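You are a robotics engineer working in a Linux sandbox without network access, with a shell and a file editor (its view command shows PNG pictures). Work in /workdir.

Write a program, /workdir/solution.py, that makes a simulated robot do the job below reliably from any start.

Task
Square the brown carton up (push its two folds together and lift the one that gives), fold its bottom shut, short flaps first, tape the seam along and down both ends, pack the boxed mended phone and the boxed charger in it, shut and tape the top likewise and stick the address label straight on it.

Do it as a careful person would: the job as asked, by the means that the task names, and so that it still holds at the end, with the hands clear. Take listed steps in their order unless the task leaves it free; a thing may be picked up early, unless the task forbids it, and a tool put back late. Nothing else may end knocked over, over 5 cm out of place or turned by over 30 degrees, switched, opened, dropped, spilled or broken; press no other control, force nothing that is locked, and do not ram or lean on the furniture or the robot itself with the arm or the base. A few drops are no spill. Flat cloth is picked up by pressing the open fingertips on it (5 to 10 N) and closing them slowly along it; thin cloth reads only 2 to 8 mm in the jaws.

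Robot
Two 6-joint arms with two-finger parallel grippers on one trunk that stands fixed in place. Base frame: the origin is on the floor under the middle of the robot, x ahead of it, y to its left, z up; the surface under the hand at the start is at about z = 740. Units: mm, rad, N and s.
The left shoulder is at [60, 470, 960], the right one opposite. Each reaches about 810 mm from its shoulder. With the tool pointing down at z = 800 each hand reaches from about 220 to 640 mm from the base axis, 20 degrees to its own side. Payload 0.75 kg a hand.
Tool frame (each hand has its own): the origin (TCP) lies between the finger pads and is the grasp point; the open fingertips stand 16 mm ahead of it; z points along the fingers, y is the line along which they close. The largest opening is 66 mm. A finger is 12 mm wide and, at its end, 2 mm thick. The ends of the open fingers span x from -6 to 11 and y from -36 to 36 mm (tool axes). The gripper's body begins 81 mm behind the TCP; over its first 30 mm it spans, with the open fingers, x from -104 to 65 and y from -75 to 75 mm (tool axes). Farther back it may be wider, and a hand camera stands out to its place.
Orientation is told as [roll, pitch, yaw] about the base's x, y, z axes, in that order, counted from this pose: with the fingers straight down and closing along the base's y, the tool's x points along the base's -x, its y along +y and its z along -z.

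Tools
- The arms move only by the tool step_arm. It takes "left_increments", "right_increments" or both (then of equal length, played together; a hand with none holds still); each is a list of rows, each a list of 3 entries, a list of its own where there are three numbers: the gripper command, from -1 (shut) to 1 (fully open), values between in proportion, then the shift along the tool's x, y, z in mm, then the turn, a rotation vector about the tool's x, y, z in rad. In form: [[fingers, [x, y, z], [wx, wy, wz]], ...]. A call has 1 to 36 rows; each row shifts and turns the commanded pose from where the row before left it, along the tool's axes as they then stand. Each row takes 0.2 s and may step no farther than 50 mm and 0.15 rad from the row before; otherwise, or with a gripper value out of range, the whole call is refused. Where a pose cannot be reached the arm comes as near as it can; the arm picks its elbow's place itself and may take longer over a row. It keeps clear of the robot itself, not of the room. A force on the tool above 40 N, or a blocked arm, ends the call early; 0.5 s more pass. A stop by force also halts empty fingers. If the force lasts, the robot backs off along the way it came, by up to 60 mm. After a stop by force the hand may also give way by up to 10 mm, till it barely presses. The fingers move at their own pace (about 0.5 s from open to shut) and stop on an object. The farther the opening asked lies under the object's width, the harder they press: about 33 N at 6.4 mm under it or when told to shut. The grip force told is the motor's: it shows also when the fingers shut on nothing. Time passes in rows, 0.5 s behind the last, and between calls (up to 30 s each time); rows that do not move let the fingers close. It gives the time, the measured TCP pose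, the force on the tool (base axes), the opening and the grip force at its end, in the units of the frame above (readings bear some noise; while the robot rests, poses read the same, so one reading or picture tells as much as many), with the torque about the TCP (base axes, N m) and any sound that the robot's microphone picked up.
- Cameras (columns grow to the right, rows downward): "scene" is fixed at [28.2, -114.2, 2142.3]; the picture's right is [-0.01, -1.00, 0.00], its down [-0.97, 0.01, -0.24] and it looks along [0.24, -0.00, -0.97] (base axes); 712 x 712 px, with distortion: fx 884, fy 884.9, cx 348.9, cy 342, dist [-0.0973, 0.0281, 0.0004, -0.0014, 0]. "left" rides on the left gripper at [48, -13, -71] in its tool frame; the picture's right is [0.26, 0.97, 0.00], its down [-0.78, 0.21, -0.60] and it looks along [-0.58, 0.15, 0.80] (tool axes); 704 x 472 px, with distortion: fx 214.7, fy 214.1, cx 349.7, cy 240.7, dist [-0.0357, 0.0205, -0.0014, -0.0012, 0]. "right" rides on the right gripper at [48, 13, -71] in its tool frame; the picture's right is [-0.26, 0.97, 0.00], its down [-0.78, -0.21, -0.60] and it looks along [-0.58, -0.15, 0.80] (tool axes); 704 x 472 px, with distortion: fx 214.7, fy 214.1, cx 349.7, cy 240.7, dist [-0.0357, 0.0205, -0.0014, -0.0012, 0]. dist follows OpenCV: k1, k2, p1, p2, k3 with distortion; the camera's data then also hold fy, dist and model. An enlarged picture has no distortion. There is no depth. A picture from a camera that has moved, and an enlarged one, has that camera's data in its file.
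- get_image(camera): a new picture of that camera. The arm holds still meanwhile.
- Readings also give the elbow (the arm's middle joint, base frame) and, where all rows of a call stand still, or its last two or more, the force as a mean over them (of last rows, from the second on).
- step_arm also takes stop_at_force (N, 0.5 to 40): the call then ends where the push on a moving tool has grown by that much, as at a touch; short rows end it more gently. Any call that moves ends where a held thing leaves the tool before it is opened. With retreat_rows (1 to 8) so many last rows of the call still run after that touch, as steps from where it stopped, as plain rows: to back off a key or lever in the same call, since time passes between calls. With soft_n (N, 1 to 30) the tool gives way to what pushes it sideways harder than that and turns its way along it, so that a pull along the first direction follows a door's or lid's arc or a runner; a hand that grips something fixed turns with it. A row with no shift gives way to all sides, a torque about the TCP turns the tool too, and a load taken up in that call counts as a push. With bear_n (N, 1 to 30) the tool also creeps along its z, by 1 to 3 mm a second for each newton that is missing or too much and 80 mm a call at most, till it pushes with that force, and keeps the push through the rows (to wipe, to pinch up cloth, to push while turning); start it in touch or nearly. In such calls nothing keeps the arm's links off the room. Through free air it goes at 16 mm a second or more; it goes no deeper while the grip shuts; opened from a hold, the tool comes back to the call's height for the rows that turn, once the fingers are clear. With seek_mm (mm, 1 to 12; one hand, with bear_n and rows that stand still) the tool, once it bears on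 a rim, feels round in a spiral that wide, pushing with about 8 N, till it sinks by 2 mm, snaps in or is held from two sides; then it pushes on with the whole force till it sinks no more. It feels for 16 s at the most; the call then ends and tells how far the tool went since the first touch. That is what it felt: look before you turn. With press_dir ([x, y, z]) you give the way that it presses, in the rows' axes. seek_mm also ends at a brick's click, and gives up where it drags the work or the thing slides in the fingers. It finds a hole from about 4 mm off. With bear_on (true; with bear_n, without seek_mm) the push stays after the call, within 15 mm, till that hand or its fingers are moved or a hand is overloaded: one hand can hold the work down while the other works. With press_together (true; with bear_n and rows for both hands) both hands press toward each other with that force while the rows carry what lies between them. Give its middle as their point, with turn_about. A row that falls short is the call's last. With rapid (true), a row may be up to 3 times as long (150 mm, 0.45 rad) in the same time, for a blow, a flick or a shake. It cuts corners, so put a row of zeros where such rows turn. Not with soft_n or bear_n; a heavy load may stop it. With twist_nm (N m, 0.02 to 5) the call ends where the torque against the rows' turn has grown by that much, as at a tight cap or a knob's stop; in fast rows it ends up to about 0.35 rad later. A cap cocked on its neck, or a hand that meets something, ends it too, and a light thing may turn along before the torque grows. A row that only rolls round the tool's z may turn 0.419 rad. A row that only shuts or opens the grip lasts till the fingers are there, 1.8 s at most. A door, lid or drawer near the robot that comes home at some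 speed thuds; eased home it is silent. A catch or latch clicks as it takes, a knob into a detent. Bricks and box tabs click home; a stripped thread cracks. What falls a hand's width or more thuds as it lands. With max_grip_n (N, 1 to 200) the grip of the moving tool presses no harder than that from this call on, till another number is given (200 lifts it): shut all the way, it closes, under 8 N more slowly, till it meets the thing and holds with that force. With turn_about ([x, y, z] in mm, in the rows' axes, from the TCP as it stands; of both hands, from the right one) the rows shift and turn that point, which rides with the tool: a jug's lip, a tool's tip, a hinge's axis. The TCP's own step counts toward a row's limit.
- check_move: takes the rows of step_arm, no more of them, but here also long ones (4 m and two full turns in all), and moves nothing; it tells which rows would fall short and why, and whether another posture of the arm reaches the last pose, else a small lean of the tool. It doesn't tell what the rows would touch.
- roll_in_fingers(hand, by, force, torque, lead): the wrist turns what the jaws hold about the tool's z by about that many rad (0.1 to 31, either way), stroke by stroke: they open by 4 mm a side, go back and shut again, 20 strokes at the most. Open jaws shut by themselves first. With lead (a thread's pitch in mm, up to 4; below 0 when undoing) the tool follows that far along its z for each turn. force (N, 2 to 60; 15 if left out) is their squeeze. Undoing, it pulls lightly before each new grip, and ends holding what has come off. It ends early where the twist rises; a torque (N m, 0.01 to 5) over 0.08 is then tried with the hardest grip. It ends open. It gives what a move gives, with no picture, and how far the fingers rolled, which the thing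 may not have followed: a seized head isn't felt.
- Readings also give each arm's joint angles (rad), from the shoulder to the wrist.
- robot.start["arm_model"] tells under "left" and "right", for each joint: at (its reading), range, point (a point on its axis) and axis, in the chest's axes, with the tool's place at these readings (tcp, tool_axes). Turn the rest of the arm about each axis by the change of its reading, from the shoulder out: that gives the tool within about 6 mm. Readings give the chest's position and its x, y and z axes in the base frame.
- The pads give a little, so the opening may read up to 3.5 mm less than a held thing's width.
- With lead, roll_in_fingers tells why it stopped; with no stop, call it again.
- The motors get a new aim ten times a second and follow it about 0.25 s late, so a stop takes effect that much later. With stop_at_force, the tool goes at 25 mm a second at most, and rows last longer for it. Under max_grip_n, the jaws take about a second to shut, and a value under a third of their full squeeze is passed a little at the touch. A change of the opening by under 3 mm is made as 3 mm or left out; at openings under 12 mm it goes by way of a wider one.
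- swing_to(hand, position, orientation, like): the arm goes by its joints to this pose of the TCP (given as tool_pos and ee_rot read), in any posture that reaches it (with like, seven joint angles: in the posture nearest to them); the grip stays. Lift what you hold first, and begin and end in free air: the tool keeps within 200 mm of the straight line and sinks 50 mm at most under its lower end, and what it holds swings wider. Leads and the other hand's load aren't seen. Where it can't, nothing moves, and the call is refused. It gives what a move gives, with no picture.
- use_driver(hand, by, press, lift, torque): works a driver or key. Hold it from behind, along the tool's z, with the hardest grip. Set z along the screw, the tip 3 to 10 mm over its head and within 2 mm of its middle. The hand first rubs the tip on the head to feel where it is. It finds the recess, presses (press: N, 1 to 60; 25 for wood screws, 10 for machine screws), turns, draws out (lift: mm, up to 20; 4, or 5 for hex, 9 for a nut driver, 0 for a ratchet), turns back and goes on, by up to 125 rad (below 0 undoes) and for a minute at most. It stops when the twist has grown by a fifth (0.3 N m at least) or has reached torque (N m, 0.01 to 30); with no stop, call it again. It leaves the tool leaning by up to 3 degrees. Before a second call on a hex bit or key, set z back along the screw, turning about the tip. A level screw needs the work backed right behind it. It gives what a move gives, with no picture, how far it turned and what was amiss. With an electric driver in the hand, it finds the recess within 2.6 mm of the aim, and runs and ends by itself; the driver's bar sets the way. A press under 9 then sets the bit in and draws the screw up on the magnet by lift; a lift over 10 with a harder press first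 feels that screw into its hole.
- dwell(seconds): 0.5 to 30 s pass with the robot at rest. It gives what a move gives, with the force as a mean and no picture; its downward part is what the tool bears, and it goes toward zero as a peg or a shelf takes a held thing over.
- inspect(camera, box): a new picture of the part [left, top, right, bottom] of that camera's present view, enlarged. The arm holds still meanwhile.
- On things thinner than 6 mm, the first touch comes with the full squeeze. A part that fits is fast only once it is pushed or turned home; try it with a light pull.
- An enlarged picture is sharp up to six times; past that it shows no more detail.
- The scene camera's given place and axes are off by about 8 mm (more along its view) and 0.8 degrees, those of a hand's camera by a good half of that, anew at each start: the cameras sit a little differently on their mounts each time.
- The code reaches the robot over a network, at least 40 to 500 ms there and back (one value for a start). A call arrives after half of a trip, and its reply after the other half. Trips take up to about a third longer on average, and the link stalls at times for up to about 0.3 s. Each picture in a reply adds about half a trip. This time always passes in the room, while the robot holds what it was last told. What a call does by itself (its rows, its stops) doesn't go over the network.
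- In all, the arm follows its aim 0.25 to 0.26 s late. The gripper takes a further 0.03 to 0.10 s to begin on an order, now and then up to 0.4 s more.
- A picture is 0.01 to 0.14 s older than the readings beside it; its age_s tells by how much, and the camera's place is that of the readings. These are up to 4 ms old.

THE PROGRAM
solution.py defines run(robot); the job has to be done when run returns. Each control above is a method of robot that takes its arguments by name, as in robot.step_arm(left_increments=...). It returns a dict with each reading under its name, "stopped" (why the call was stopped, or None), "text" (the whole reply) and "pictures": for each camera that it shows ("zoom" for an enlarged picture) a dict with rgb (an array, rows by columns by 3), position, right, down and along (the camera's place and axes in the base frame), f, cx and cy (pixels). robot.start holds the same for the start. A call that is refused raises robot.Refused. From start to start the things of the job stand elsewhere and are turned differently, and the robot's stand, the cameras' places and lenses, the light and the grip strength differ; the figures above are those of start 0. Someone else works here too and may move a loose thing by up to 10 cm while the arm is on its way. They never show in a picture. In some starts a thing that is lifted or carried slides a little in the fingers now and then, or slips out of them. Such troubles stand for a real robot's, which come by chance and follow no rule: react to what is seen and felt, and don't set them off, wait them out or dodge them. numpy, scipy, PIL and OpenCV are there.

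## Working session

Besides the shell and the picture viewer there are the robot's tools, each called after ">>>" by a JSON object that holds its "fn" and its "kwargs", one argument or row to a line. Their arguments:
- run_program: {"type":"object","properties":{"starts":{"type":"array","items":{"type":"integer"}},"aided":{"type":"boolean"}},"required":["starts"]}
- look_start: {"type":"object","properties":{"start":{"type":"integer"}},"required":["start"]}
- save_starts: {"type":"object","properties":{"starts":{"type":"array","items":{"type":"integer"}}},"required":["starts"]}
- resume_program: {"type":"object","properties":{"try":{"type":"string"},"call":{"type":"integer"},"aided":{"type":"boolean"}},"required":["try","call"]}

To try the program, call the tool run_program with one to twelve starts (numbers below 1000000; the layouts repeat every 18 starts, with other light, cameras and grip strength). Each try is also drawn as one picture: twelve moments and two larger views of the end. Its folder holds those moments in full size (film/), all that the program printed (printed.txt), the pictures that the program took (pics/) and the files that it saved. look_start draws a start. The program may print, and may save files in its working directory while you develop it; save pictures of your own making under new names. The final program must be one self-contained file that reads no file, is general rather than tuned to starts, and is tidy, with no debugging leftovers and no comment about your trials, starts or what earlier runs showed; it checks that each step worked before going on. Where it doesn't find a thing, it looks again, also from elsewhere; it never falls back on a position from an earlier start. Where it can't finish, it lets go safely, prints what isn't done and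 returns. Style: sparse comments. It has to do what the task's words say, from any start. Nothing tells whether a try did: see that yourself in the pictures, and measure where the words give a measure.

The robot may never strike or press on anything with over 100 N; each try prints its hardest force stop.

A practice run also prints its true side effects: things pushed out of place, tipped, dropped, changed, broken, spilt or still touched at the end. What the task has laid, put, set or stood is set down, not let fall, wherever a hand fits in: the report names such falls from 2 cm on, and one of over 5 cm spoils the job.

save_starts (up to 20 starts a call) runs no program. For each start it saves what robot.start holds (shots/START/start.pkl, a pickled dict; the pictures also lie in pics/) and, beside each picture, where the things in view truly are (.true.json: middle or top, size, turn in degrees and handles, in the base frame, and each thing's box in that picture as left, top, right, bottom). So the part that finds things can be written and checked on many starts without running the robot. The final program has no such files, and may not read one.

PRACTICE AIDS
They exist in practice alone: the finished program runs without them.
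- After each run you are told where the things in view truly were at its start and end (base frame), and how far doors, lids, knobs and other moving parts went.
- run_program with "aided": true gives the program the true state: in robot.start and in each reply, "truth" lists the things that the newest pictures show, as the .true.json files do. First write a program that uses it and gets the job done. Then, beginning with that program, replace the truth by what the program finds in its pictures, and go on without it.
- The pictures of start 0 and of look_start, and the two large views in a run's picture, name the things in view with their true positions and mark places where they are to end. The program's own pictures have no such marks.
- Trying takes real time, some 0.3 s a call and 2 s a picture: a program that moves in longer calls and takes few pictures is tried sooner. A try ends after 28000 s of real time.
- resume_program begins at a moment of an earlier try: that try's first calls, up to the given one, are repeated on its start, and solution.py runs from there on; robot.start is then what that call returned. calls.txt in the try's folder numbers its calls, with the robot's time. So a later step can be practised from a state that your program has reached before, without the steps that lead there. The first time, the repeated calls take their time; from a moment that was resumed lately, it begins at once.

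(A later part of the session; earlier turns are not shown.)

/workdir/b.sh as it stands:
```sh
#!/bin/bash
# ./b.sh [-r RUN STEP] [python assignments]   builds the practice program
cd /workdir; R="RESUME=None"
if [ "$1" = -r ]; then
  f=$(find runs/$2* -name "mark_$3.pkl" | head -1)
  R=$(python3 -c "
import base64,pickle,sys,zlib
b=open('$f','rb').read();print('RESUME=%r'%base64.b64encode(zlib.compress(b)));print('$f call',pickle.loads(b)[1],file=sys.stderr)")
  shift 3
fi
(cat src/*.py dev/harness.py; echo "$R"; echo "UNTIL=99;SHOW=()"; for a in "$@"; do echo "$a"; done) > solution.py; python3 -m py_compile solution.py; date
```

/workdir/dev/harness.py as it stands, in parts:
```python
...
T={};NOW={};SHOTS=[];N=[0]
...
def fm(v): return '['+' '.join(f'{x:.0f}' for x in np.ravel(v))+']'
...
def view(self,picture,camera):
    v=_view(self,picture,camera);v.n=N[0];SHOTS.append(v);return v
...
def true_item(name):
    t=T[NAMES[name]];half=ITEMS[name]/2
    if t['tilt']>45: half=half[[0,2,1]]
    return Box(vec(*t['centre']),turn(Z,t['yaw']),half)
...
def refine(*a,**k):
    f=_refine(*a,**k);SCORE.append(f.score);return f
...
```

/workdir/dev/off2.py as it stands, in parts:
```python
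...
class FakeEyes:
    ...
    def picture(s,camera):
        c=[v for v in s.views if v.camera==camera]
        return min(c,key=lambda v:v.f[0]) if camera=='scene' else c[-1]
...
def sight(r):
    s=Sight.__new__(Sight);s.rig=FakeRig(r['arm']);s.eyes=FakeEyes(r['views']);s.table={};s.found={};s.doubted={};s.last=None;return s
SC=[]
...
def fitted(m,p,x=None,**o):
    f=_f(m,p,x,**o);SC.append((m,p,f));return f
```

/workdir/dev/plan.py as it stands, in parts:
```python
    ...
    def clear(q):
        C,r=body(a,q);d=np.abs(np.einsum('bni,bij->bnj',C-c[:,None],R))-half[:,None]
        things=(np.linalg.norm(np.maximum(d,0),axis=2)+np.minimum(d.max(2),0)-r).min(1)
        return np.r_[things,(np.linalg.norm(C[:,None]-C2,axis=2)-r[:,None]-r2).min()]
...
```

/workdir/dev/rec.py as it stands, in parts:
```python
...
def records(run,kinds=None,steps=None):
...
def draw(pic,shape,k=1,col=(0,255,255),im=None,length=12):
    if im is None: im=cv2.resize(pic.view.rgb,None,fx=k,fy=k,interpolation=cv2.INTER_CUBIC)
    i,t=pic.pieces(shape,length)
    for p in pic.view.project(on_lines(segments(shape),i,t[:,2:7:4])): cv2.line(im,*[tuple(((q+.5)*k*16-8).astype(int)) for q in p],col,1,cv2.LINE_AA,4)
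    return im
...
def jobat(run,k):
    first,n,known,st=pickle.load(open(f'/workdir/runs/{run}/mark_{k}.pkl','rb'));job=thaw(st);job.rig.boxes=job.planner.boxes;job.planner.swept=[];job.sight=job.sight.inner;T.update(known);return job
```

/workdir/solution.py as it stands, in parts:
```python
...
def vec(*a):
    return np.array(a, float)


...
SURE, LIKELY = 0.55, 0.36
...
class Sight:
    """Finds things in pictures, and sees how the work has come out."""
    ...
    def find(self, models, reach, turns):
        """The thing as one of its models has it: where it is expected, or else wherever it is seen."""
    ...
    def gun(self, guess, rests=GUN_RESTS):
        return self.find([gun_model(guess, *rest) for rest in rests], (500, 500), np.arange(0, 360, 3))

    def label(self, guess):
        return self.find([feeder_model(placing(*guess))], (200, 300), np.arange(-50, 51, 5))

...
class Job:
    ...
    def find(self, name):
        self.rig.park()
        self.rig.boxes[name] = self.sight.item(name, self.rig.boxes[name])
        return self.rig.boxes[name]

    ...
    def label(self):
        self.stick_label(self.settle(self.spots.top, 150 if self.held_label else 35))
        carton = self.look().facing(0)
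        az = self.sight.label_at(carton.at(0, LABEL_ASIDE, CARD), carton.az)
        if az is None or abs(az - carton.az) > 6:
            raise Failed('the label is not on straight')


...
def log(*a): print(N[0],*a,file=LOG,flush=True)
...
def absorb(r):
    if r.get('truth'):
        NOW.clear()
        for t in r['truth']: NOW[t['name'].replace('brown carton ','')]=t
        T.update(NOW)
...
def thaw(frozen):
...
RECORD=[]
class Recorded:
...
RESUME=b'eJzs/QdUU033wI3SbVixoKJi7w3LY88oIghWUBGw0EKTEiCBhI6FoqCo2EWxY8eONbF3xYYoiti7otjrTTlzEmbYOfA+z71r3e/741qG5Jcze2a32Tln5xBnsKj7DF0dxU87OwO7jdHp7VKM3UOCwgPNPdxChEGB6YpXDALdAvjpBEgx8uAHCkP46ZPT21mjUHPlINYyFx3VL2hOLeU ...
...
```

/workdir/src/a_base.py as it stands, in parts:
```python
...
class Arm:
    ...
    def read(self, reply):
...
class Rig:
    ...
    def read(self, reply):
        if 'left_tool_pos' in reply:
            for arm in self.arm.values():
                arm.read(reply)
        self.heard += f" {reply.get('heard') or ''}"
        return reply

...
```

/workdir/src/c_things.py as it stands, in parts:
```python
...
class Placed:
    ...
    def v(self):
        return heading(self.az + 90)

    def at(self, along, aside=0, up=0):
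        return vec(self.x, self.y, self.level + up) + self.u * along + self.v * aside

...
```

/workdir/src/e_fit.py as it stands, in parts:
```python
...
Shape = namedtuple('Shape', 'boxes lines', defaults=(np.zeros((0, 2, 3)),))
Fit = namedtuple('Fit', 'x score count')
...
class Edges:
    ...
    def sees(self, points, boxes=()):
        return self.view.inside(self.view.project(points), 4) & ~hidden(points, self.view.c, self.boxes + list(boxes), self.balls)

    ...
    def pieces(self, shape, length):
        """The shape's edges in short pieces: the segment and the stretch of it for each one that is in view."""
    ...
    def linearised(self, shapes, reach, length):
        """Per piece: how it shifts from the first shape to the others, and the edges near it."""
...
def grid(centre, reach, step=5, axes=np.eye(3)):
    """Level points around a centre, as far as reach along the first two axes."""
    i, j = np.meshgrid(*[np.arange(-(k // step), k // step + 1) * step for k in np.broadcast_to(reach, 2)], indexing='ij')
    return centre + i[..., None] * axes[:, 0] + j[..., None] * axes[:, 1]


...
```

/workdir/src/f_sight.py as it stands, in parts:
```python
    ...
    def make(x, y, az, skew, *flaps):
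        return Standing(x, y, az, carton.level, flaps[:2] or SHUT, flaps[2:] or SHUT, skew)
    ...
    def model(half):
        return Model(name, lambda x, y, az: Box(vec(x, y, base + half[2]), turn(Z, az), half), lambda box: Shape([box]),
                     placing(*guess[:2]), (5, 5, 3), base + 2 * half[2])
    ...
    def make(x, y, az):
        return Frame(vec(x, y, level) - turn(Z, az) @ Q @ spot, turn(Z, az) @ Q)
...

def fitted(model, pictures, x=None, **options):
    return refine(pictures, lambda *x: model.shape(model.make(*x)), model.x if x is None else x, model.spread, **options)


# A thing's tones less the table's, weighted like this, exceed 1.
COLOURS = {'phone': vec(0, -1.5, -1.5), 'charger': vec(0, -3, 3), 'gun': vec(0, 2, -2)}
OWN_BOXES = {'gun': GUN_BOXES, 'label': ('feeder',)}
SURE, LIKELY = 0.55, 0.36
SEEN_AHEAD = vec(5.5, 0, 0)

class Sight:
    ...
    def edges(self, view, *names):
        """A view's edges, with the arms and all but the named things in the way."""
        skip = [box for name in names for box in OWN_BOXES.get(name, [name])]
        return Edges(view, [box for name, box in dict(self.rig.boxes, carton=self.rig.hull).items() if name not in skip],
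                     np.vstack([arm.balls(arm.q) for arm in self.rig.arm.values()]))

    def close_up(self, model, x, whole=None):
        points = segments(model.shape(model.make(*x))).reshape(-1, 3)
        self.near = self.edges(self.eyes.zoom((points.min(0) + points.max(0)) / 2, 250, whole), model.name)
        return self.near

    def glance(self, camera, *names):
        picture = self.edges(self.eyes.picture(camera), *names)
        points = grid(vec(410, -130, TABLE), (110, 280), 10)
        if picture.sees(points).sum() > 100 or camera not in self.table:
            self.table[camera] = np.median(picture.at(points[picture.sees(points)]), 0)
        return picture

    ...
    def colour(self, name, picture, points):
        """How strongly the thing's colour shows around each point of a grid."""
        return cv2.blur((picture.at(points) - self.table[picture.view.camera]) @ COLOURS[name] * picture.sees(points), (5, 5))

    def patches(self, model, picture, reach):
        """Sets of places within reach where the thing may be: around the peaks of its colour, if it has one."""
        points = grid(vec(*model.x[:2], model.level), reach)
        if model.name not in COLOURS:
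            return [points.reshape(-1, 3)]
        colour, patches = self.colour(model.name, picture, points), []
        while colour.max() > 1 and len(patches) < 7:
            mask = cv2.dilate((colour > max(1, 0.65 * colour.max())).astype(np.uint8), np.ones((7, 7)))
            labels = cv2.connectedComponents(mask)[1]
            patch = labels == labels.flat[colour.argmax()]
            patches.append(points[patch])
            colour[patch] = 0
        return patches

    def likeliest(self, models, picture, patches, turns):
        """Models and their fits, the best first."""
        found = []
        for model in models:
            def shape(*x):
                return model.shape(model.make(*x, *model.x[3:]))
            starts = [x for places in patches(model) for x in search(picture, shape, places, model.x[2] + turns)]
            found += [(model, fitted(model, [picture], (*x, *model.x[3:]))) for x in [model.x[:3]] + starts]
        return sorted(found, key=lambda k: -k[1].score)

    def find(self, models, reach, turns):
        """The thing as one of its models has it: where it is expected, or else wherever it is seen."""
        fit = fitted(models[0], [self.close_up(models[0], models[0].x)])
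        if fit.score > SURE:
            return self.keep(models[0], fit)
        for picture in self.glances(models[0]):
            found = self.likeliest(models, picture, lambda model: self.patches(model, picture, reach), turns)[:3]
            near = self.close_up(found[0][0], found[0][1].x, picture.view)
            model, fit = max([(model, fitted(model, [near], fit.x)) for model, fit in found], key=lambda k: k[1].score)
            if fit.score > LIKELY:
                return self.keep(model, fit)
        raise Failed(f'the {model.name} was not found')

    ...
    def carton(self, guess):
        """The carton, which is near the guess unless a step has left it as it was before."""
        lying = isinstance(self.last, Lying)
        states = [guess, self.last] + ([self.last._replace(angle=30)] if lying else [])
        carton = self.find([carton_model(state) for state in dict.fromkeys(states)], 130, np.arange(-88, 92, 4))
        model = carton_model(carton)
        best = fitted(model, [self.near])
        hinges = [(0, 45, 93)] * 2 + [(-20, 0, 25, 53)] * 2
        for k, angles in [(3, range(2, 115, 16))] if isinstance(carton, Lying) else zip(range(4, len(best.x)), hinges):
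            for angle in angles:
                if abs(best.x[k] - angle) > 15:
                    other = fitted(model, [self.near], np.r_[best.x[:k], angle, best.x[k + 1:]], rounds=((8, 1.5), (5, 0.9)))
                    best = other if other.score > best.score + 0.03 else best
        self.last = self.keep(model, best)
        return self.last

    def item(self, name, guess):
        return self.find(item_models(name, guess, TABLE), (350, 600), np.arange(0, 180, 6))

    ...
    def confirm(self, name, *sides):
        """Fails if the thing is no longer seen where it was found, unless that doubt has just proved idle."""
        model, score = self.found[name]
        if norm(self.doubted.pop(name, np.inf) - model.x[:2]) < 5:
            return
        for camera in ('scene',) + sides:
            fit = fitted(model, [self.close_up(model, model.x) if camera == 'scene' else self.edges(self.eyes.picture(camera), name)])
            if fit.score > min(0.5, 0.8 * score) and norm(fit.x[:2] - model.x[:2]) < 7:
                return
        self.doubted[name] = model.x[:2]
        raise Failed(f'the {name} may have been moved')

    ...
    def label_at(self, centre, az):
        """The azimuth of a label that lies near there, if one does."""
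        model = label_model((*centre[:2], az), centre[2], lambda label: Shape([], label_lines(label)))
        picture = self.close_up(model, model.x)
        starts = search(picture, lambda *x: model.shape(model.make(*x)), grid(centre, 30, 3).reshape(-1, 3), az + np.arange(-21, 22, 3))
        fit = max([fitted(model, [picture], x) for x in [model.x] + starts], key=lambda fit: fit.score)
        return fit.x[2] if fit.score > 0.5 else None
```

```bash
cd /workdir && python3 - <<'EOF'
import sys;sys.path.insert(0,'dev');from sub import sub
sub('''# A thing's tones less the table's, weighted like this, exceed 1.
''','''# A thing's tones less the table's, weighted like this, come to about FULL_COLOUR unless it glares.
''')
sub("SURE, LIKELY = 0.55, 0.36\n","SURE, LIKELY, FULL_COLOUR = 0.55, 0.36, 2.5\nCORE = np.array(list(product(np.linspace(-0.9, 0.9, 12), (-0.6, 0, 0.6), (-0.6, 0, 0.6))))\n")
sub('''        if picture.sees(points).sum() > 100 or camera not in self.table:
''','''        if picture.sees(points).sum() > 100:
''')
sub('''        """How strongly the thing's colour shows around each point of a grid."""
        return cv2.blur((picture.at(points) - self.table[picture.view.camera]) @ COLOURS[name] * picture.sees(points), (5, 5))
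''','''        """How strongly the thing's colour shows at each point."""
        table = self.table.get(picture.view.camera, self.table['scene'])
        return (picture.at(points) - table) @ COLOURS[name] * picture.sees(points)

    def fit(self, model, picture, x=None):
        """A model's fit; it counts for less where the thing's colour is weak."""
        fit = fitted(model, picture, x)
        if model.name not in COLOURS:
            return fit
        box = model.shape(model.make(*fit.x)).boxes[0]
        points = box.centre + CORE * box.half @ box.R.T
        share = (self.colour(model.name, picture, points).sum() / FULL_COLOUR + 1) / (picture.sees(points).sum() + 1)
        return fit._replace(score=fit.score * np.clip(share, 0, 1) ** 0.5)
''')
sub('''        colour, patches = self.colour(model.name, picture, points), []
        while colour.max() > 1 and len(patches) < 7:
            mask = cv2.dilate((colour > max(1, 0.65 * colour.max())).astype(np.uint8), np.ones((7, 7)))
''','''        colour, patches = cv2.blur(self.colour(model.name, picture, points), (5, 5)), []
        while colour.max() > 0.7 and len(patches) < 7:
            mask = cv2.dilate((colour > 0.65 * colour.max()).astype(np.uint8), np.ones((7, 7)))
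''')
sub('''def fitted(model, pictures, x=None, **options):
    return refine(pictures, lambda''','''def fitted(model, picture, x=None, **options):
    return refine([picture], lambda''')
sub("(model, fitted(model, [picture], (*x, *model.x[3:])))","(model, self.fit(model, picture, (*x, *model.x[3:])))")
sub("fit = fitted(models[0], [self.close_up(models[0], models[0].x)])","fit = self.fit(models[0], self.close_up(models[0], models[0].x))")
sub("(model, fitted(model, [near], fit.x))","(model, self.fit(model, near, fit.x))")
sub("best = fitted(model, [self.near])","best = fitted(model, self.near)")
sub("other = fitted(model, [self.near], np.r_","other = fitted(model, self.near, np.r_")
sub("fit = fitted(model, [self.close_up(model, model.x) if camera == 'scene' else self.edges(self.eyes.picture(camera), name)])",
    "fit = self.fit(model, self.close_up(model, model.x) if camera == 'scene' else self.glance(camera, name))")
sub("[fitted(model, [picture], x) for x in","[fitted(model, picture, x) for x in")
EOF
grep -n "refine(" src/*.py; sed -i 's/SC.append((m,p,f))/SC.append((m,[p],f))/' dev/off2.py; cd dev;  (timeout 560 python3 -u t4.py 0 > /tmp/a0.txt 2>&1 & timeout 560 python3 -u t4.py 1 > /tmp/a1.txt 2>&1; wait); cat /tmp/a0.txt /tmp/a1.txt
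```

```text
src/e_fit.py:115:def refine(pictures, shape, x, spread, rounds=((14, 2.5), (8, 1.5), (5, 0.9)), length=12, guess=None):
src/f_sight.py:138:    return refine([picture], lambda *x: model.shape(model.make(*x)), model.x if x is None else x, model.spread, **options)
src/f_sight.py:324:            x = refine([coarse], seen, start, spread, rounds=((10, 1.5), (5, 0.8)), length=10).x
src/f_sight.py:325:            fit = refine([fine], seen, x, spread, rounds=((6, 1.2), (4, 0.8)), length=7, guess=start)
src/f_sight.py:339:        fit = max([refine([picture], lambda *x: hanging_label_shape(arm, skew, *x), (along, aside, twist, 23, -1), (5, 5, 4, 4, 1.5))
084_start12 12 phone [2 3 -2 0] 0.51 zooms 2
087_start8 1 phone [-0 3 -2 0] 0.53 zooms 2
087_start8 1 phone [-0 3 -2 0] 0.53 zooms 2
087_start8 1 phone [2 4 -2 -0] 0.44 zooms 2
087_start8 1 phone [2 4 -2 -0] 0.45 zooms 2
087_start8 1 phone [2 4 -2 -0] 0.44 zooms 2
  [elsewhere]  [elsewhere]  [elsewhere]  [elsewhere]  [elsewhere]087_start8 1 charger FAILED
  [elsewhere]  [elsewhere]  [elsewhere]  [elsewhere]  [elsewhere]087_start8 1 charger FAILED
  [elsewhere]  [elsewhere]  [elsewhere]  [elsewhere]  [elsewhere]087_start8 1 charger FAILED
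089_start17 13 phone [9 -11 2 -1] 0.44 zooms 2
089_start17 13 phone [9 -11 2 -1] 0.45 zooms 2
089_start17 13 phone [9 -11 2 -1] 0.46 zooms 2
089_start17 13 phone [11 -10 2 -1] 0.47 zooms 2
089_start17 13 phone [11 -10 2 -1] 0.47 zooms 2
089_start17 13 phone [11 -10 2 -1] 0.46 zooms 2
219 bad 15
189 bad 0
```

```bash
cd /workdir && python3 - <<'EOF'
import sys;sys.path.insert(0,'dev');from sub import sub
sub("def refine(pictures, shape,","def refine(picture, shape,")
sub("best lie on those of the pictures.","best lie on those of the picture.")
sub('''        parts = [part for picture in pictures for part in [picture.linearised(shapes, reach, length)] if part]
        if not parts:
            return Fit(x, 0, 0)
        J, places, strengths = map(np.vstack, zip(*parts))
''','''        index, t = picture.pieces(shapes[0], length)
        if not len(index):
            return Fit(x, 0)
        J, places, strengths = picture.linearised(shapes, index, t, reach)
''')
sub('''    def linearised(self, shapes, reach, length):''','''    def linearised(self, shapes, index, t, reach):''')
sub('''        index, t = self.pieces(shapes[0], length)
        if not len(index):
            return None
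        pixels''','''        pixels''')
sub("Fit = namedtuple('Fit', 'x score count')","Fit = namedtuple('Fit', 'x score')")
sub("/ (len(J) + 6), len(J))","/ (len(J) + 6))")
sub("Fit(np.zeros(6), 0.2, 0)","Fit(np.zeros(6), 0.2)")
sub("refine([picture], lambda *x: model","refine(picture, lambda *x: model")
sub("refine([coarse]","refine(coarse");sub("refine([fine]","refine(fine");sub("refine([picture], lambda *x: hang","refine(picture, lambda *x: hang")
sub('''        grid = np.arange(-4 * reach - 4, 4 * reach + 5) / 4
        table = (strengths[..., None] * np.exp(-0.5 * ((grid - places''','''        offsets = np.arange(-4 * reach - 4, 4 * reach + 5) / 4
        table = (strengths[..., None] * np.exp(-0.5 * ((offsets - places''')
sub("0.05 - grid[0]) * 4).astype(int), 0, len(grid) - 1)","0.05 - offsets[0]) * 4).astype(int), 0, len(offsets) - 1)")
EOF
grep -n "\.count" src/*.py; cd dev; cat > t5.py <<'EOF'
exec(open('off2.py').read())
for run,step in (('087_start8',1),):
  for r in [r for r in records(run,['item'],[step]) if r['args'][0]=='charger']:
    j=jobat(run,step);T.update(r['truth']);t=true_item('charger')
    s=sight(r);s.rig.boxes=j.rig.boxes;s.rig.hull=j.rig.hull;s.table=j.sight.table
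    SC.clear()
    try: b=s.item('charger',r['result'])
    except Failed: print('failed')
    print(run,fm(t.centre),fm(r['result'].centre),[(fm(f.x),round(float(f.score),2),round(p[0].view.f[0])) for m,p,f in SC[:1]+SC[-3:]],[round(v.f[0]) for v in r['views']])
    pic=SC[0][1][0]
cv2.imwrite('/workdir/pics/m.png',draw(pic,Shape([r['result']]))[...,::-1])
EOF
python3 t5.py
```

```text
087_start8 [289 -34 755] [285 -36 755] [('[285 -36 153]', 0.65, 1397), ('[285 -36 153]', 0.65, 1397)] [1368]
087_start8 [289 -34 755] [285 -36 755] [('[285 -36 153]', 0.65, 1397), ('[285 -36 153]', 0.65, 1397)] [1368]
  [elsewhere]  [elsewhere]  [elsewhere]  [elsewhere]  [elsewhere]failed
087_start8 [274 168 755] [270 165 755] [('[270 165 31]', 0.58, 1450), ('[270 165 31]', 0.58, 1450), ('[270 165 31]', 0.58, 1450), ('[270 165 211]', 0.58, 1450)] [1403]
```

View /workdir/pics/m.png

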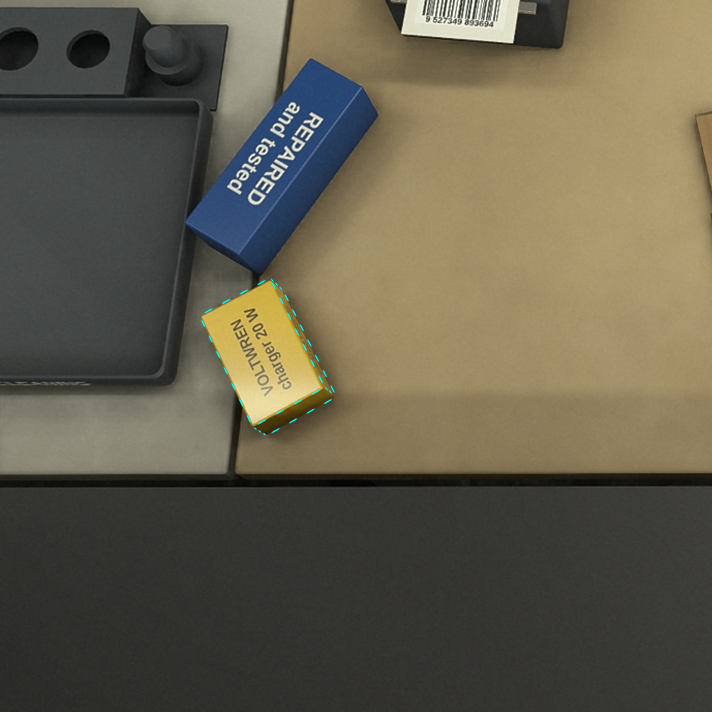

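```bash
cd /workdir && python3 - <<'EOF'
import sys;sys.path.insert(0,'dev');from sub import sub
sub("0.55, 0.36, 2.5","0.55, 0.36, 2.0")
EOF
cat > dev/x10.py <<'EOF'


_run=run
def run(robot):
    import zlib
    absorb(robot.start)
    first,N[0],known,st=pickle.loads(zlib.decompress(base64.b64decode(RESUME)));job=thaw(st);T.update(known);job.rig.robot=robot;job.rig.boxes=job.planner.boxes;job.planner.swept=[]
    s=job.sight.inner;s.found={};job.sight=Recorded(s)
    _g=Sight.glances
    def glances(self,model):
        g=_g(self,model);next(g)
        for k,p in enumerate(g): log('glance',k,p.view.camera);yield p
    Sight.glances=glances
    global SURE;SURE=2
    for what,f in (('phone',lambda:job.find('phone')),('charger',lambda:job.find('charger')),('gun',job.find_gun),('carton',job.look),('label',lambda:job.sight.label(job.feeder))):
        try: f()
        except Failed as e: log('FAILED',what,e)
    job.rig.boxes['phone']=job.rig.boxes['phone']._replace(centre=vec(400,-400,765))
    job.gun=job.gun._replace(p=job.gun.p+vec(0,600,0))
    for what,f in (('phone',lambda:job.find('phone')),('gun',job.find_gun)):
        try: f()
        except Failed as e: log('FAILED',what,e)
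    pickle.dump(RECORD,open('record.pkl','wb'))
EOF
./b.sh -r 087_start17 12; cat dev/x10.py >> solution.py
```

```text
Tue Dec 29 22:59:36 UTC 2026runs/087_start17/mark_12.pkl call 385
```

>>> {"fn": "resume_program", "kwargs": {
  "try": "087_start17",
  "call": 385,
  "aided": true
}}

```text
start 17: the program ran to its end; ended at 1010 s after 78 calls; force stops 0; side effects: none; picture: runs/090_start17/film.png
truly, at the start (base frame, mm): brown carton middle [435.0, -138.0, 742.0], turned -92.0 degrees; boxed mended phone middle [252.0, 91.0, 765.0], turned -98.0 degrees; brown carton inside top [390.0, -136.0, 818.0], turned -92.0 degrees; boxed charger middle [347.0, 77.0, 755.0], turned 167.0 degrees; address label middle [523.0, 110.0, 815.0], turned -62.0 degrees; brown carton back wall middle [430.0, -288.0, 751.0], turned to 178.0 degrees (shut 90.0, open 0.0); brown carton back bottom flap middle [341.0, -285.0, 751.0], turned to 0.0 degrees (shut 90.0, open 0.0); brown carton back top flap middle [518.0, -291.0, 751.0], turned to 0.0 degrees (shut 90.0, open 0.0); brown carton front bottom flap middle [346.0, -135.0, 742.0], turned to 0.0 degrees (shut 90.0, open 0.0); brown carton left wall middle [436.0, -103.0, 748.0], turned to 2.0 degrees (shut 90.0, open 0.0); brown carton left bottom flap middle [351.0, -100.0, 748.0], turned to 0.0 degrees (shut 90.0, open 0.0); brown carton front top flap middle [523.0, -141.0, 742.0], turned to 0.0 degrees (shut 90.0, open 0.0); brown carton left top flap middle [521.0, -106.0, 748.0], turned to 0.0 degrees (shut 90.0, open 0.0); label feeder middle [546.0, 122.0, 777.0], turned -62.0 degrees; red tape gun middle [394.0, -521.0, 769.0], turned 10.0 degrees; leaflet middle [716.0, -282.0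, 873.0], turned -97.0 degrees
truly, at the end (base frame, mm): brown carton middle [410.0, 6.0, 792.0], turned -89.0 degrees; boxed mended phone middle [266.0, 212.0, 765.0], turned 0.0 degrees; brown carton inside top [334.0, 6.0, 748.0], turned -89.0 degrees; boxed charger middle [417.0, 199.0, 755.0], turned 150.0 degrees; address label middle [524.0, 110.0, 815.0], turned -62.0 degrees; red tape gun middle [389.0, -522.0, 769.0], turned 11.0 degrees; orange press pad middle [315.0, -704.0, 767.0], turned -90.0 degrees; press pad rest middle [315.0, -704.0, 752.0], turned -90.0 degrees; orange press pad middle [490.0, -704.0, 767.0], turned -90.0 degrees; press pad rest middle [490.0, -704.0, 752.0], turned -90.0 degrees; brown carton right top flap middle [335.0, -109.0, 877.0], turned to 0.0 degrees (shut 90.0, open 0.0); cracked black glass middle [324.0, -808.0, 768.0], turned -90.0 degrees; bare display middle [308.0, -808.0, 766.0], turned -90.0 degrees; red dust blower middle [450.0, 555.0, 800.0], turned -90.0 degrees; brown carton right wall middle [335.0, -109.0, 792.0], turned to 87.5 degrees (shut 90.0, open 0.0); leaflet middle [716.0, -282.0, 873.0], turned -97.0 degrees
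truly, parts that move: brown carton back wall turns from 90 (shut) to 0 (open) degrees: 178 at the start, 88.3 to 178 on the way, 92.5 at the end; brown carton back bottom flap turns from 90 (shut) to 0 (open) degrees: 0 at the start, 0 to 90.4 on the way, 90.3 at the end; brown carton back top flap turns from 90 (shut) to 0 (open) degrees: 0 at the start, -39.1 to 5.9 on the way, -17 at the end; brown carton front bottom flap turns from 90 (shut) to 0 (open) degrees: 0 at the start, 0 to 90.4 on the way, 90.2 at the end; brown carton left wall turns from 90 (shut) to 0 (open) degrees: 2 at the start, 2 to 91.7 on the way, 87.5 at the end; brown carton left bottom flap turns from 90 (shut) to 0 (open) degrees: 0 at the start, 0 to 154.4 on the way, 90.5 at the end; brown carton front top flap turns from 90 (shut) to 0 (open) degrees: 0 at the start, -48.3 to 3 on the way, -21.8 at the end; brown carton left top flap turns from 90 (shut) to 0 (open) degrees: 0 at the start, 0 to 1.3 on the way, 1.2 at the end
```

```bash
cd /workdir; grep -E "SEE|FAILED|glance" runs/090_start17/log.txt
```

```text
391 glance 0 left
392 SEE item phone [270 211 765] sc0.65 err[4 -1 0 -0] 3.1s
399 glance 0 left
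400 SEE item charger [420 197 755] sc0.76 err[3 -2 0 -0] 1.5s
408 glance 0 right
409 SEE gun [390 -523 769] 11 n1 t0 sc0.64 true[389 -522 769] 11 tilt0 8.2s
416 glance 0 left
417 SEE carton S(335,1,91) z842 s[-0 1] l[-22 -17] k-2.2 sc0.74 err[2 -1 -0] true k-2.5 3.5s
422 glance 0 left
423 SEE label [526 107 815] 28 sc0.85 err[2 -3 0 -0] 1.4s
430 glance 0 right
436 glance 1 left
437 SEE item phone [269 211 765] sc0.61 err[3 -1 0 -0] 2.1s
444 glance 0 left
448 glance 1 left
452 glance 2 left
458 glance 3 right
462 glance 4 right
463 SEE gun None 7.5s
463 FAILED gun the gun was not found
```

```bash
cd /workdir && ./b.sh
```

```text
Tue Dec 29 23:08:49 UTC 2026
```

>>> {"fn": "run_program", "kwargs": {
  "starts": [6,8,24,26,18,19],
  "aided": true
}}

```text
start 6: the program ran to its end; ended at 1468 s after 710 calls; force stops 0; side effects: none; picture: runs/091_start6/film.png
truly, at the start (base frame, mm): brown carton middle [404.0, -190.0, 742.0], turned -90.0 degrees; boxed mended phone middle [298.0, 17.0, 765.0], turned 150.0 degrees; brown carton inside top [359.0, -190.0, 818.0], turned -90.0 degrees; boxed charger middle [384.0, 160.0, 755.0], turned 1.0 degrees; address label middle [515.0, 55.0, 815.0], turned -90.0 degrees; brown carton back wall middle [405.0, -340.0, 751.0], turned to 178.0 degrees (shut 90.0, open 0.0); brown carton back bottom flap middle [316.0, -340.0, 751.0], turned to 0.0 degrees (shut 90.0, open 0.0); brown carton back top flap middle [494.0, -339.0, 751.0], turned to 0.0 degrees (shut 90.0, open 0.0); brown carton left wall middle [404.0, -155.0, 748.0], turned to 2.0 degrees (shut 90.0, open 0.0); brown carton front bottom flap middle [315.0, -190.0, 742.0], turned to 0.0 degrees (shut 90.0, open 0.0); brown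 carton left bottom flap middle [319.0, -155.0, 748.0], turned to 0.0 degrees (shut 90.0, open 0.0); brown carton front top flap middle [493.0, -189.0, 742.0], turned to 0.0 degrees (shut 90.0, open 0.0); brown carton left top flap middle [489.0, -154.0, 748.0], turned to 0.0 degrees (shut 90.0, open 0.0); label feeder middle [541.0, 55.0, 777.0], turned -90.0 degrees; red tape gun middle [394.0, -571.0, 769.0], turned 10.0 degrees; leaflet middle [769.0, -285.0, 873.0], turned -90.0 degrees
truly, at the end (base frame, mm): brown carton middle [402.0, -233.0, 792.0], turned -179.0 degrees; boxed mended phone middle [415.0, -158.0, 771.0], turned 91.0 degrees; brown carton inside top [401.0, -156.0, 748.0], turned -179.0 degrees; boxed charger middle [360.0, -157.0, 762.0], turned -88.0 degrees; address label middle [394.0, -127.0, 846.0], turned -89.0 degrees; red tape gun middle [391.0, -569.0, 769.0], turned 10.0 degrees; red dust blower middle [450.0, 505.0, 800.0], turned -90.0 degrees; orange press pad middle [315.0, -754.0, 767.0], turned -90.0 degrees; press pad rest middle [315.0, -754.0, 752.0], turned -90.0 degrees
truly, parts that move: brown carton back wall turns from 90 (shut) to 0 (open) degrees: 178 at the start, 45 to 178 on the way, 92.5 at the end; brown carton back bottom flap turns from 90 (shut) to 0 (open) degrees: 0 at the start, 0 to 90.4 on the way, 90 at the end; brown carton back top flap turns from 90 (shut) to 0 (open) degrees: 0 at the start, -37.7 to 90.4 on the way, 90.4 at the end; brown carton left wall turns from 90 (shut) to 0 (open) degrees: 2 at the start, 2 to 135 on the way, 87.5 at the end; brown carton front bottom flap turns from 90 (shut) to 0 (open) degrees: 0 at the start, -1.2 to 90.5 on the way, 90 at the end; brown carton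 left bottom flap turns from 90 (shut) to 0 (open) degrees: 0 at the start, 0 to 155.1 on the way, 89.7 at the end; brown carton front top flap turns from 90 (shut) to 0 (open) degrees: 0 at the start, -51.5 to 90.4 on the way, 90.2 at the end; brown carton left top flap turns from 90 (shut) to 0 (open) degrees: 0 at the start, 0 to 153.4 on the way, 92.7 at the end
  @230 step 6 Trying again: a long flap did not fold
label [-3 29 4] skew -0.0 0
calls 710 cpu 108

start 8: the program ran to its end; ended at 1348 s after 702 calls; force stops 0; side effects: none; picture: runs/091_start8/film.png
truly, at the start (base frame, mm): brown carton middle [353.0, -244.0, 742.0], turned -78.0 degrees; boxed mended phone middle [374.0, 82.0, 765.0], turned -164.0 degrees; brown carton inside top [310.0, -253.0, 818.0], turned -78.0 degrees; boxed charger middle [289.0, -34.0, 755.0], turned -26.0 degrees; address label middle [536.0, 42.0, 815.0], turned -95.0 degrees; brown carton back wall middle [384.0, -390.0, 751.0], turned to 178.0 degrees (shut 90.0, open 0.0); brown carton back top flap middle [471.0, -372.0, 751.0], turned to 0.0 degrees (shut 90.0, open 0.0); brown carton back bottom flap middle [297.0, -409.0, 751.0], turned to 0.0 degrees (shut 90.0, open 0.0); red tape gun middle [394.0, -571.0, 769.0], turned 10.0 degrees; brown carton front top flap middle [440.0, -225.0, 742.0], turned to 0.0 degrees (shut 90.0, open 0.0); brown carton left wall middle [346.0, -209.0, 748.0], turned to 2.0 degrees (shut 90.0, open 0.0); brown carton left top flap middle [429.0, -192.0, 748.0], turned to 0.0 degrees (shut 90.0, open 0.0); brown carton front bottom flap middle [266.0, -262.0, 742.0], turned to 0.0 degrees (shut 90.0, open 0.0); brown carton left bottom flap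 middle [263.0, -227.0, 748.0], turned to 0.0 degrees (shut 90.0, open 0.0); label feeder middle [562.0, 40.0, 777.0], turned -95.0 degrees; leaflet middle [746.0, -313.0, 873.0], turned -98.0 degrees
truly, at the end (base frame, mm): brown carton middle [387.0, -222.0, 792.0], turned -178.0 degrees; boxed mended phone middle [398.0, -144.0, 771.0], turned 92.0 degrees; brown carton inside top [385.0, -145.0, 748.0], turned -178.0 degrees; boxed charger middle [341.0, -148.0, 762.0], turned 92.0 degrees; address label middle [379.0, -116.0, 846.0], turned -88.0 degrees; red tape gun middle [388.0, -568.0, 769.0], turned 10.0 degrees; orange press pad middle [315.0, -754.0, 767.0], turned -90.0 degrees; press pad rest middle [315.0, -754.0, 752.0], turned -90.0 degrees
truly, parts that move: brown carton back wall turns from 90 (shut) to 0 (open) degrees: 178 at the start, 45.2 to 178 on the way, 92.5 at the end; brown carton back top flap turns from 90 (shut) to 0 (open) degrees: 0 at the start, -38.3 to 90.4 on the way, 90.4 at the end; brown carton back bottom flap turns from 90 (shut) to 0 (open) degrees: 0 at the start, 0 to 90.4 on the way, 90 at the end; brown carton front top flap turns from 90 (shut) to 0 (open) degrees: 0 at the start, -46.4 to 90.4 on the way, 90.2 at the end; brown carton left wall turns from 90 (shut) to 0 (open) degrees: 2 at the start, 2 to 134.8 on the way, 87.5 at the end; brown carton left top flap turns from 90 (shut) to 0 (open) degrees: 0 at the start, 0 to 153.6 on the way, 93.1 at the end; brown carton front bottom flap turns from 90 (shut) to 0 (open) degrees: 0 at the start, -0.5 to 90.4 on the way, 90 at the end; brown carton left bottom flap turns from 90 (shut) to 0 (open) degrees: 0 at the start, 0 to 154.6 on the way, 89.7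 at the end
  @75 step 1 Trying again: the charger may have been moved
  @451 step 13 Trying again: the item catches on the rim
label [-1 29 4] skew 0.0 0
calls 702 cpu 86

start 24: the program ran to its end; ended at 1255 s after 631 calls; force stops 0; side effects: none; picture: runs/091_start24/film.png
truly, at the start (base frame, mm): brown carton middle [404.0, -190.0, 742.0], turned -90.0 degrees; boxed mended phone middle [298.0, 17.0, 765.0], turned 150.0 degrees; brown carton inside top [359.0, -190.0, 818.0], turned -90.0 degrees; boxed charger middle [384.0, 160.0, 755.0], turned 1.0 degrees; address label middle [515.0, 55.0, 815.0], turned -90.0 degrees; brown carton back wall middle [405.0, -340.0, 751.0], turned to 178.0 degrees (shut 90.0, open 0.0); brown carton back top flap middle [494.0, -339.0, 751.0], turned to 0.0 degrees (shut 90.0, open 0.0); brown carton back bottom flap middle [316.0, -340.0, 751.0], turned to 0.0 degrees (shut 90.0, open 0.0); label feeder middle [541.0, 55.0, 777.0], turned -90.0 degrees; brown carton front top flap middle [493.0, -189.0, 742.0], turned to 0.0 degrees (shut 90.0, open 0.0); brown carton left bottom flap middle [319.0, -155.0, 748.0], turned to 0.0 degrees (shut 90.0, open 0.0); brown carton left wall middle [404.0, -155.0, 748.0], turned to 2.0 degrees (shut 90.0, open 0.0); brown carton left top flap middle [489.0, -154.0, 748.0], turned to 0.0 degrees (shut 90.0, open 0.0); red tape gun middle [394.0, -571.0, 769.0], turned 10.0 degrees; brown carton front bottom flap middle [315.0, -190.0, 742.0], turned to 0.0 degrees (shut 90.0, open 0.0); grey caddy middle [391.0, 340.0, 764.0], turned -90.0 degrees
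truly, at the end (base frame, mm): brown carton middle [407.0, -233.0, 792.0], turned -179.0 degrees; boxed mended phone middle [423.0, -159.0, 771.0], turned 93.0 degrees; brown carton inside top [406.0, -156.0, 748.0], turned -179.0 degrees; boxed charger middle [370.0, -158.0, 762.0], turned -88.0 degrees; address label middle [399.0, -128.0, 845.0], turned -89.0 degrees; red tape gun middle [392.0, -572.0, 769.0], turned 10.0 degrees; orange press pad middle [315.0, -754.0, 767.0], turned -90.0 degrees; press pad rest middle [315.0, -754.0, 752.0], turned -90.0 degrees
truly, parts that move: brown carton back wall turns from 90 (shut) to 0 (open) degrees: 178 at the start, 45 to 178 on the way, 92.5 at the end; brown carton back top flap turns from 90 (shut) to 0 (open) degrees: 0 at the start, -36.2 to 90.4 on the way, 90.4 at the end; brown carton back bottom flap turns from 90 (shut) to 0 (open) degrees: 0 at the start, 0 to 90.4 on the way, 90 at the end; brown carton front top flap turns from 90 (shut) to 0 (open) degrees: 0 at the start, -49 to 90.4 on the way, 90.2 at the end; brown carton left bottom flap turns from 90 (shut) to 0 (open) degrees: 0 at the start, 0 to 154.9 on the way, 89.7 at the end; brown carton left wall turns from 90 (shut) to 0 (open) degrees: 2 at the start, 2 to 135 on the way, 87.5 at the end; brown carton left top flap turns from 90 (shut) to 0 (open) degrees: 0 at the start, 0 to 153.4 on the way, 92.9 at the end; brown carton front bottom flap turns from 90 (shut) to 0 (open) degrees: 0 at the start, -0.1 to 90.4 on the way, 90 at the end
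label [-3 28 2] skew 0.0 0
calls 631 cpu 77

start 26: the program ran to its end; ended at 925 s after 377 calls; force stops 0; side effects: none; picture: runs/091_start26/film.png
truly, at the start (base frame, mm): brown carton middle [353.0, -244.0, 742.0], turned -78.0 degrees; boxed mended phone middle [374.0, 82.0, 765.0], turned -164.0 degrees; brown carton inside top [310.0, -253.0, 818.0], turned -78.0 degrees; boxed charger middle [289.0, -34.0, 755.0], turned -26.0 degrees; address label middle [536.0, 42.0, 815.0], turned -95.0 degrees; brown carton back wall middle [384.0, -390.0, 751.0], turned to 178.0 degrees (shut 90.0, open 0.0); brown carton back bottom flap middle [297.0, -409.0, 751.0], turned to 0.0 degrees (shut 90.0, open 0.0); brown carton front bottom flap middle [266.0, -262.0, 742.0], turned to 0.0 degrees (shut 90.0, open 0.0); brown carton back top flap middle [471.0, -372.0, 751.0], turned to 0.0 degrees (shut 90.0, open 0.0); brown carton left wall middle [346.0, -209.0, 748.0], turned to 2.0 degrees (shut 90.0, open 0.0); brown carton left bottom flap middle [263.0, -227.0, 748.0], turned to 0.0 degrees (shut 90.0, open 0.0); brown carton front top flap middle [440.0, -225.0, 742.0], turned to 0.0 degrees (shut 90.0, open 0.0); label feeder middle [562.0, 40.0, 777.0], turned -95.0 degrees; brown carton left top flap middle [429.0, -192.0, 748.0], turned to 0.0 degrees (shut 90.0, open 0.0); red tape gun middle [394.0, -571.0, 769.0], turned 10.0 degrees; grey caddy middle [391.0, 340.0, 764.0], turned -90.0 degrees
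truly, at the end (base frame, mm): brown carton middle [372.0, -200.0, 742.0], turned 1.0 degrees; boxed mended phone middle [422.0, 151.0, 765.0], turned 150.0 degrees; boxed charger middle [273.0, 168.0, 755.0], turned -30.0 degrees; address label middle [536.0, 42.0, 815.0], turned -95.0 degrees; brown carton back bottom flap middle [381.0, -289.0, 894.0], turned to 1.6 degrees (shut 90.0, open 0.0); red tape gun middle [394.0, -571.0, 769.0], turned 10.0 degrees; red dust blower middle [450.0, 505.0, 800.0], turned -90.0 degrees; orange press pad middle [315.0, -754.0, 767.0], turned -90.0 degrees; press pad rest middle [315.0, -754.0, 752.0], turned -90.0 degrees
truly, parts that move: brown carton back wall turns from 90 (shut) to 0 (open) degrees: 178 at the start, 45 to 178 on the way, 92.5 at the end; brown carton back bottom flap turns from 90 (shut) to 0 (open) degrees: 0 at the start, -0.1 to 6.6 on the way, 1.6 at the end; brown carton front bottom flap turns from 90 (shut) to 0 (open) degrees: 0 at the start, -0.8 to 49.3 on the way, 34.6 at the end; brown carton back top flap turns from 90 (shut) to 0 (open) degrees: 0 at the start, -4 to 4.6 on the way, 1.5 at the end; brown carton left wall turns from 90 (shut) to 0 (open) degrees: 2 at the start, 2 to 135 on the way, 87.5 at the end; brown carton left bottom flap turns from 90 (shut) to 0 (open) degrees: 0 at the start, 0 to 154.6 on the way, 91.7 at the end; brown carton front top flap turns from 90 (shut) to 0 (open) degrees: 0 at the start, -0.3 to 8.6 on the way, 1 at the end; brown carton left top flap turns from 90 (shut) to 0 (open) degrees: 0 at the start, -2.4 to 0 on the way, -1.3 at the end
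  @75 step 1 Trying again: the charger may have been moved
  @274 step 7 Trying again: the carton may have been moved
  @332 step 7 Trying again: the left arm cannot reach [ 458. -173.  940.]
  @353 step 7 Trying again: the carton may have been moved
  @374 step 7 Giving up: the carton may have been moved
NOT DONE from 7 tape the bottom
calls 377 cpu 119

start 18: the program ran to its end; ended at 1239 s after 648 calls; force stops 0; side effects: none; picture: runs/091_start18/film.png
truly, at the start (base frame, mm): brown carton middle [395.0, -110.0, 742.0], turned -108.0 degrees; boxed mended phone middle [271.0, 123.0, 765.0], turned -80.0 degrees; brown carton inside top [352.0, -96.0, 818.0], turned -108.0 degrees; boxed charger middle [446.0, 204.0, 755.0], turned -162.0 degrees; address label middle [582.0, 137.0, 815.0], turned -88.0 degrees; brown carton front bottom flap middle [310.0, -82.0, 742.0], turned to 0.0 degrees (shut 90.0, open 0.0); brown carton left bottom flap middle [325.0, -50.0, 748.0], turned to 0.0 degrees (shut 90.0, open 0.0); brown carton back bottom flap middle [264.0, -225.0, 751.0], turned to 0.0 degrees (shut 90.0, open 0.0); brown carton left wall middle [406.0, -77.0, 748.0], turned to 2.0 degrees (shut 90.0, open 0.0); brown carton back wall middle [348.0, -253.0, 751.0], turned to 178.0 degrees (shut 90.0, open 0.0); brown carton left top flap middle [486.0, -103.0, 748.0], turned to 0.0 degrees (shut 90.0, open 0.0); brown carton front top flap middle [479.0, -138.0, 742.0], turned to 0.0 degrees (shut 90.0, open 0.0); brown carton back top flap middle [433.0, -280.0, 751.0], turned to 0.0 degrees (shut 90.0, open 0.0); label feeder middle [608.0, 138.0, 777.0], turned -88.0 degrees; red tape gun middle [394.0, -471.0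, 769.0], turned 10.0 degrees; grey caddy middle [391.0, 440.0, 764.0], turned -90.0 degrees
truly, at the end (base frame, mm): brown carton middle [391.0, -236.0, 792.0], turned -178.0 degrees; boxed mended phone middle [402.0, -162.0, 771.0], turned -88.0 degrees; boxed charger middle [345.0, -162.0, 762.0], turned 93.0 degrees; address label middle [381.0, -132.0, 845.0], turned -87.0 degrees; orange press pad middle [315.0, -654.0, 767.0], turned -90.0 degrees; press pad rest middle [315.0, -654.0, 752.0], turned -90.0 degrees; red dust blower middle [450.0, 605.0, 800.0], turned -90.0 degrees; bare display middle [308.0, -758.0, 766.0], turned -90.0 degrees; cracked black glass middle [324.0, -758.0, 768.0], turned -90.0 degrees; red tape gun middle [389.0, -470.0, 769.0], turned 10.0 degrees
truly, parts that move: brown carton front bottom flap turns from 90 (shut) to 0 (open) degrees: 0 at the start, -1.7 to 90.4 on the way, 90 at the end; brown carton left bottom flap turns from 90 (shut) to 0 (open) degrees: 0 at the start, 0 to 155.4 on the way, 89.7 at the end; brown carton back bottom flap turns from 90 (shut) to 0 (open) degrees: 0 at the start, 0 to 90.4 on the way, 90 at the end; brown carton left wall turns from 90 (shut) to 0 (open) degrees: 2 at the start, 2 to 135 on the way, 87.5 at the end; brown carton back wall turns from 90 (shut) to 0 (open) degrees: 178 at the start, 45 to 178 on the way, 92.5 at the end; brown carton left top flap turns from 90 (shut) to 0 (open) degrees: 0 at the start, 0 to 154.5 on the way, 93.7 at the end; brown carton front top flap turns from 90 (shut) to 0 (open) degrees: 0 at the start, -40.6 to 90.4 on the way, 90.2 at the end; brown carton back top flap turns from 90 (shut) to 0 (open) degrees: 0 at the start, -36.7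 to 90.4 on the way, 90.4 at the end
  @118 step 2 Trying again: the carton is not square
label [-3 28 2] skew 1.0 0
calls 648 cpu 76

start 19: the program ran to its end; ended at 1238 s after 643 calls; force stops 0; side effects: none; picture: runs/091_start19/film.png
truly, at the start (base frame, mm): brown carton middle [366.0, -156.0, 742.0], turned -73.0 degrees; boxed mended phone middle [498.0, 192.0, 765.0], turned -75.0 degrees; brown carton inside top [324.0, -169.0, 818.0], turned -73.0 degrees; boxed charger middle [375.0, 31.0, 755.0], turned -5.0 degrees; address label middle [611.0, 122.0, 815.0], turned -112.0 degrees; brown carton back wall middle [410.0, -299.0, 751.0], turned to 178.0 degrees (shut 90.0, open 0.0); brown carton left wall middle [356.0, -122.0, 748.0], turned to 2.0 degrees (shut 90.0, open 0.0); brown carton back bottom flap middle [325.0, -325.0, 751.0], turned to 0.0 degrees (shut 90.0, open 0.0); brown carton front bottom flap middle [281.0, -182.0, 742.0], turned to 0.0 degrees (shut 90.0, open 0.0); brown carton left bottom flap middle [275.0, -147.0, 748.0], turned to 0.0 degrees (shut 90.0, open 0.0); brown carton back top flap middle [495.0, -273.0, 751.0], turned to 0.0 degrees (shut 90.0, open 0.0); brown carton front top flap middle [451.0, -130.0, 742.0], turned to 0.0 degrees (shut 90.0, open 0.0); brown carton left top flap middle [437.0, -97.0, 748.0], turned to 0.0 degrees (shut 90.0, open 0.0); label feeder middle [635.0, 112.0, 777.0], turned -112.0 degrees; red tape gun middle [444.0, -521.0, 769.0], turned 10.0 degrees; grey caddy middle [441.0, 390.0, 764.0], turned -90.0 degrees
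truly, at the end (base frame, mm): brown carton middle [401.0, -233.0, 792.0], turned 180.0 degrees; boxed mended phone middle [416.0, -158.0, 771.0], turned -91.0 degrees; boxed charger middle [356.0, -158.0, 762.0], turned -90.0 degrees; address label middle [396.0, -130.0, 845.0], turned -90.0 degrees; orange press pad middle [365.0, -704.0, 767.0], turned -90.0 degrees; press pad rest middle [365.0, -704.0, 752.0], turned -90.0 degrees; red tape gun middle [443.0, -519.0, 769.0], turned 11.0 degrees; red dust blower middle [500.0, 555.0, 800.0], turned -90.0 degrees
truly, parts that move: brown carton back wall turns from 90 (shut) to 0 (open) degrees: 178 at the start, 45 to 178 on the way, 92.3 at the end; brown carton left wall turns from 90 (shut) to 0 (open) degrees: 2 at the start, 2 to 135 on the way, 87.7 at the end; brown carton back bottom flap turns from 90 (shut) to 0 (open) degrees: 0 at the start, 0 to 90.4 on the way, 90 at the end; brown carton front bottom flap turns from 90 (shut) to 0 (open) degrees: 0 at the start, -1.9 to 90.4 on the way, 90 at the end; brown carton left bottom flap turns from 90 (shut) to 0 (open) degrees: 0 at the start, 0 to 155.3 on the way, 89.7 at the end; brown carton back top flap turns from 90 (shut) to 0 (open) degrees: 0 at the start, -40.7 to 90.3 on the way, 90.3 at the end; brown carton front top flap turns from 90 (shut) to 0 (open) degrees: 0 at the start, -47.9 to 90.4 on the way, 90.2 at the end; brown carton left top flap turns from 90 (shut) to 0 (open) degrees: 0 at the start, 0 to 152.8 on the way, 92.3 at the end
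  @58 step 1 Trying again: the charger was not gripped
label [-2 26 2] skew 0.0 0
calls 643 cpu 79
```

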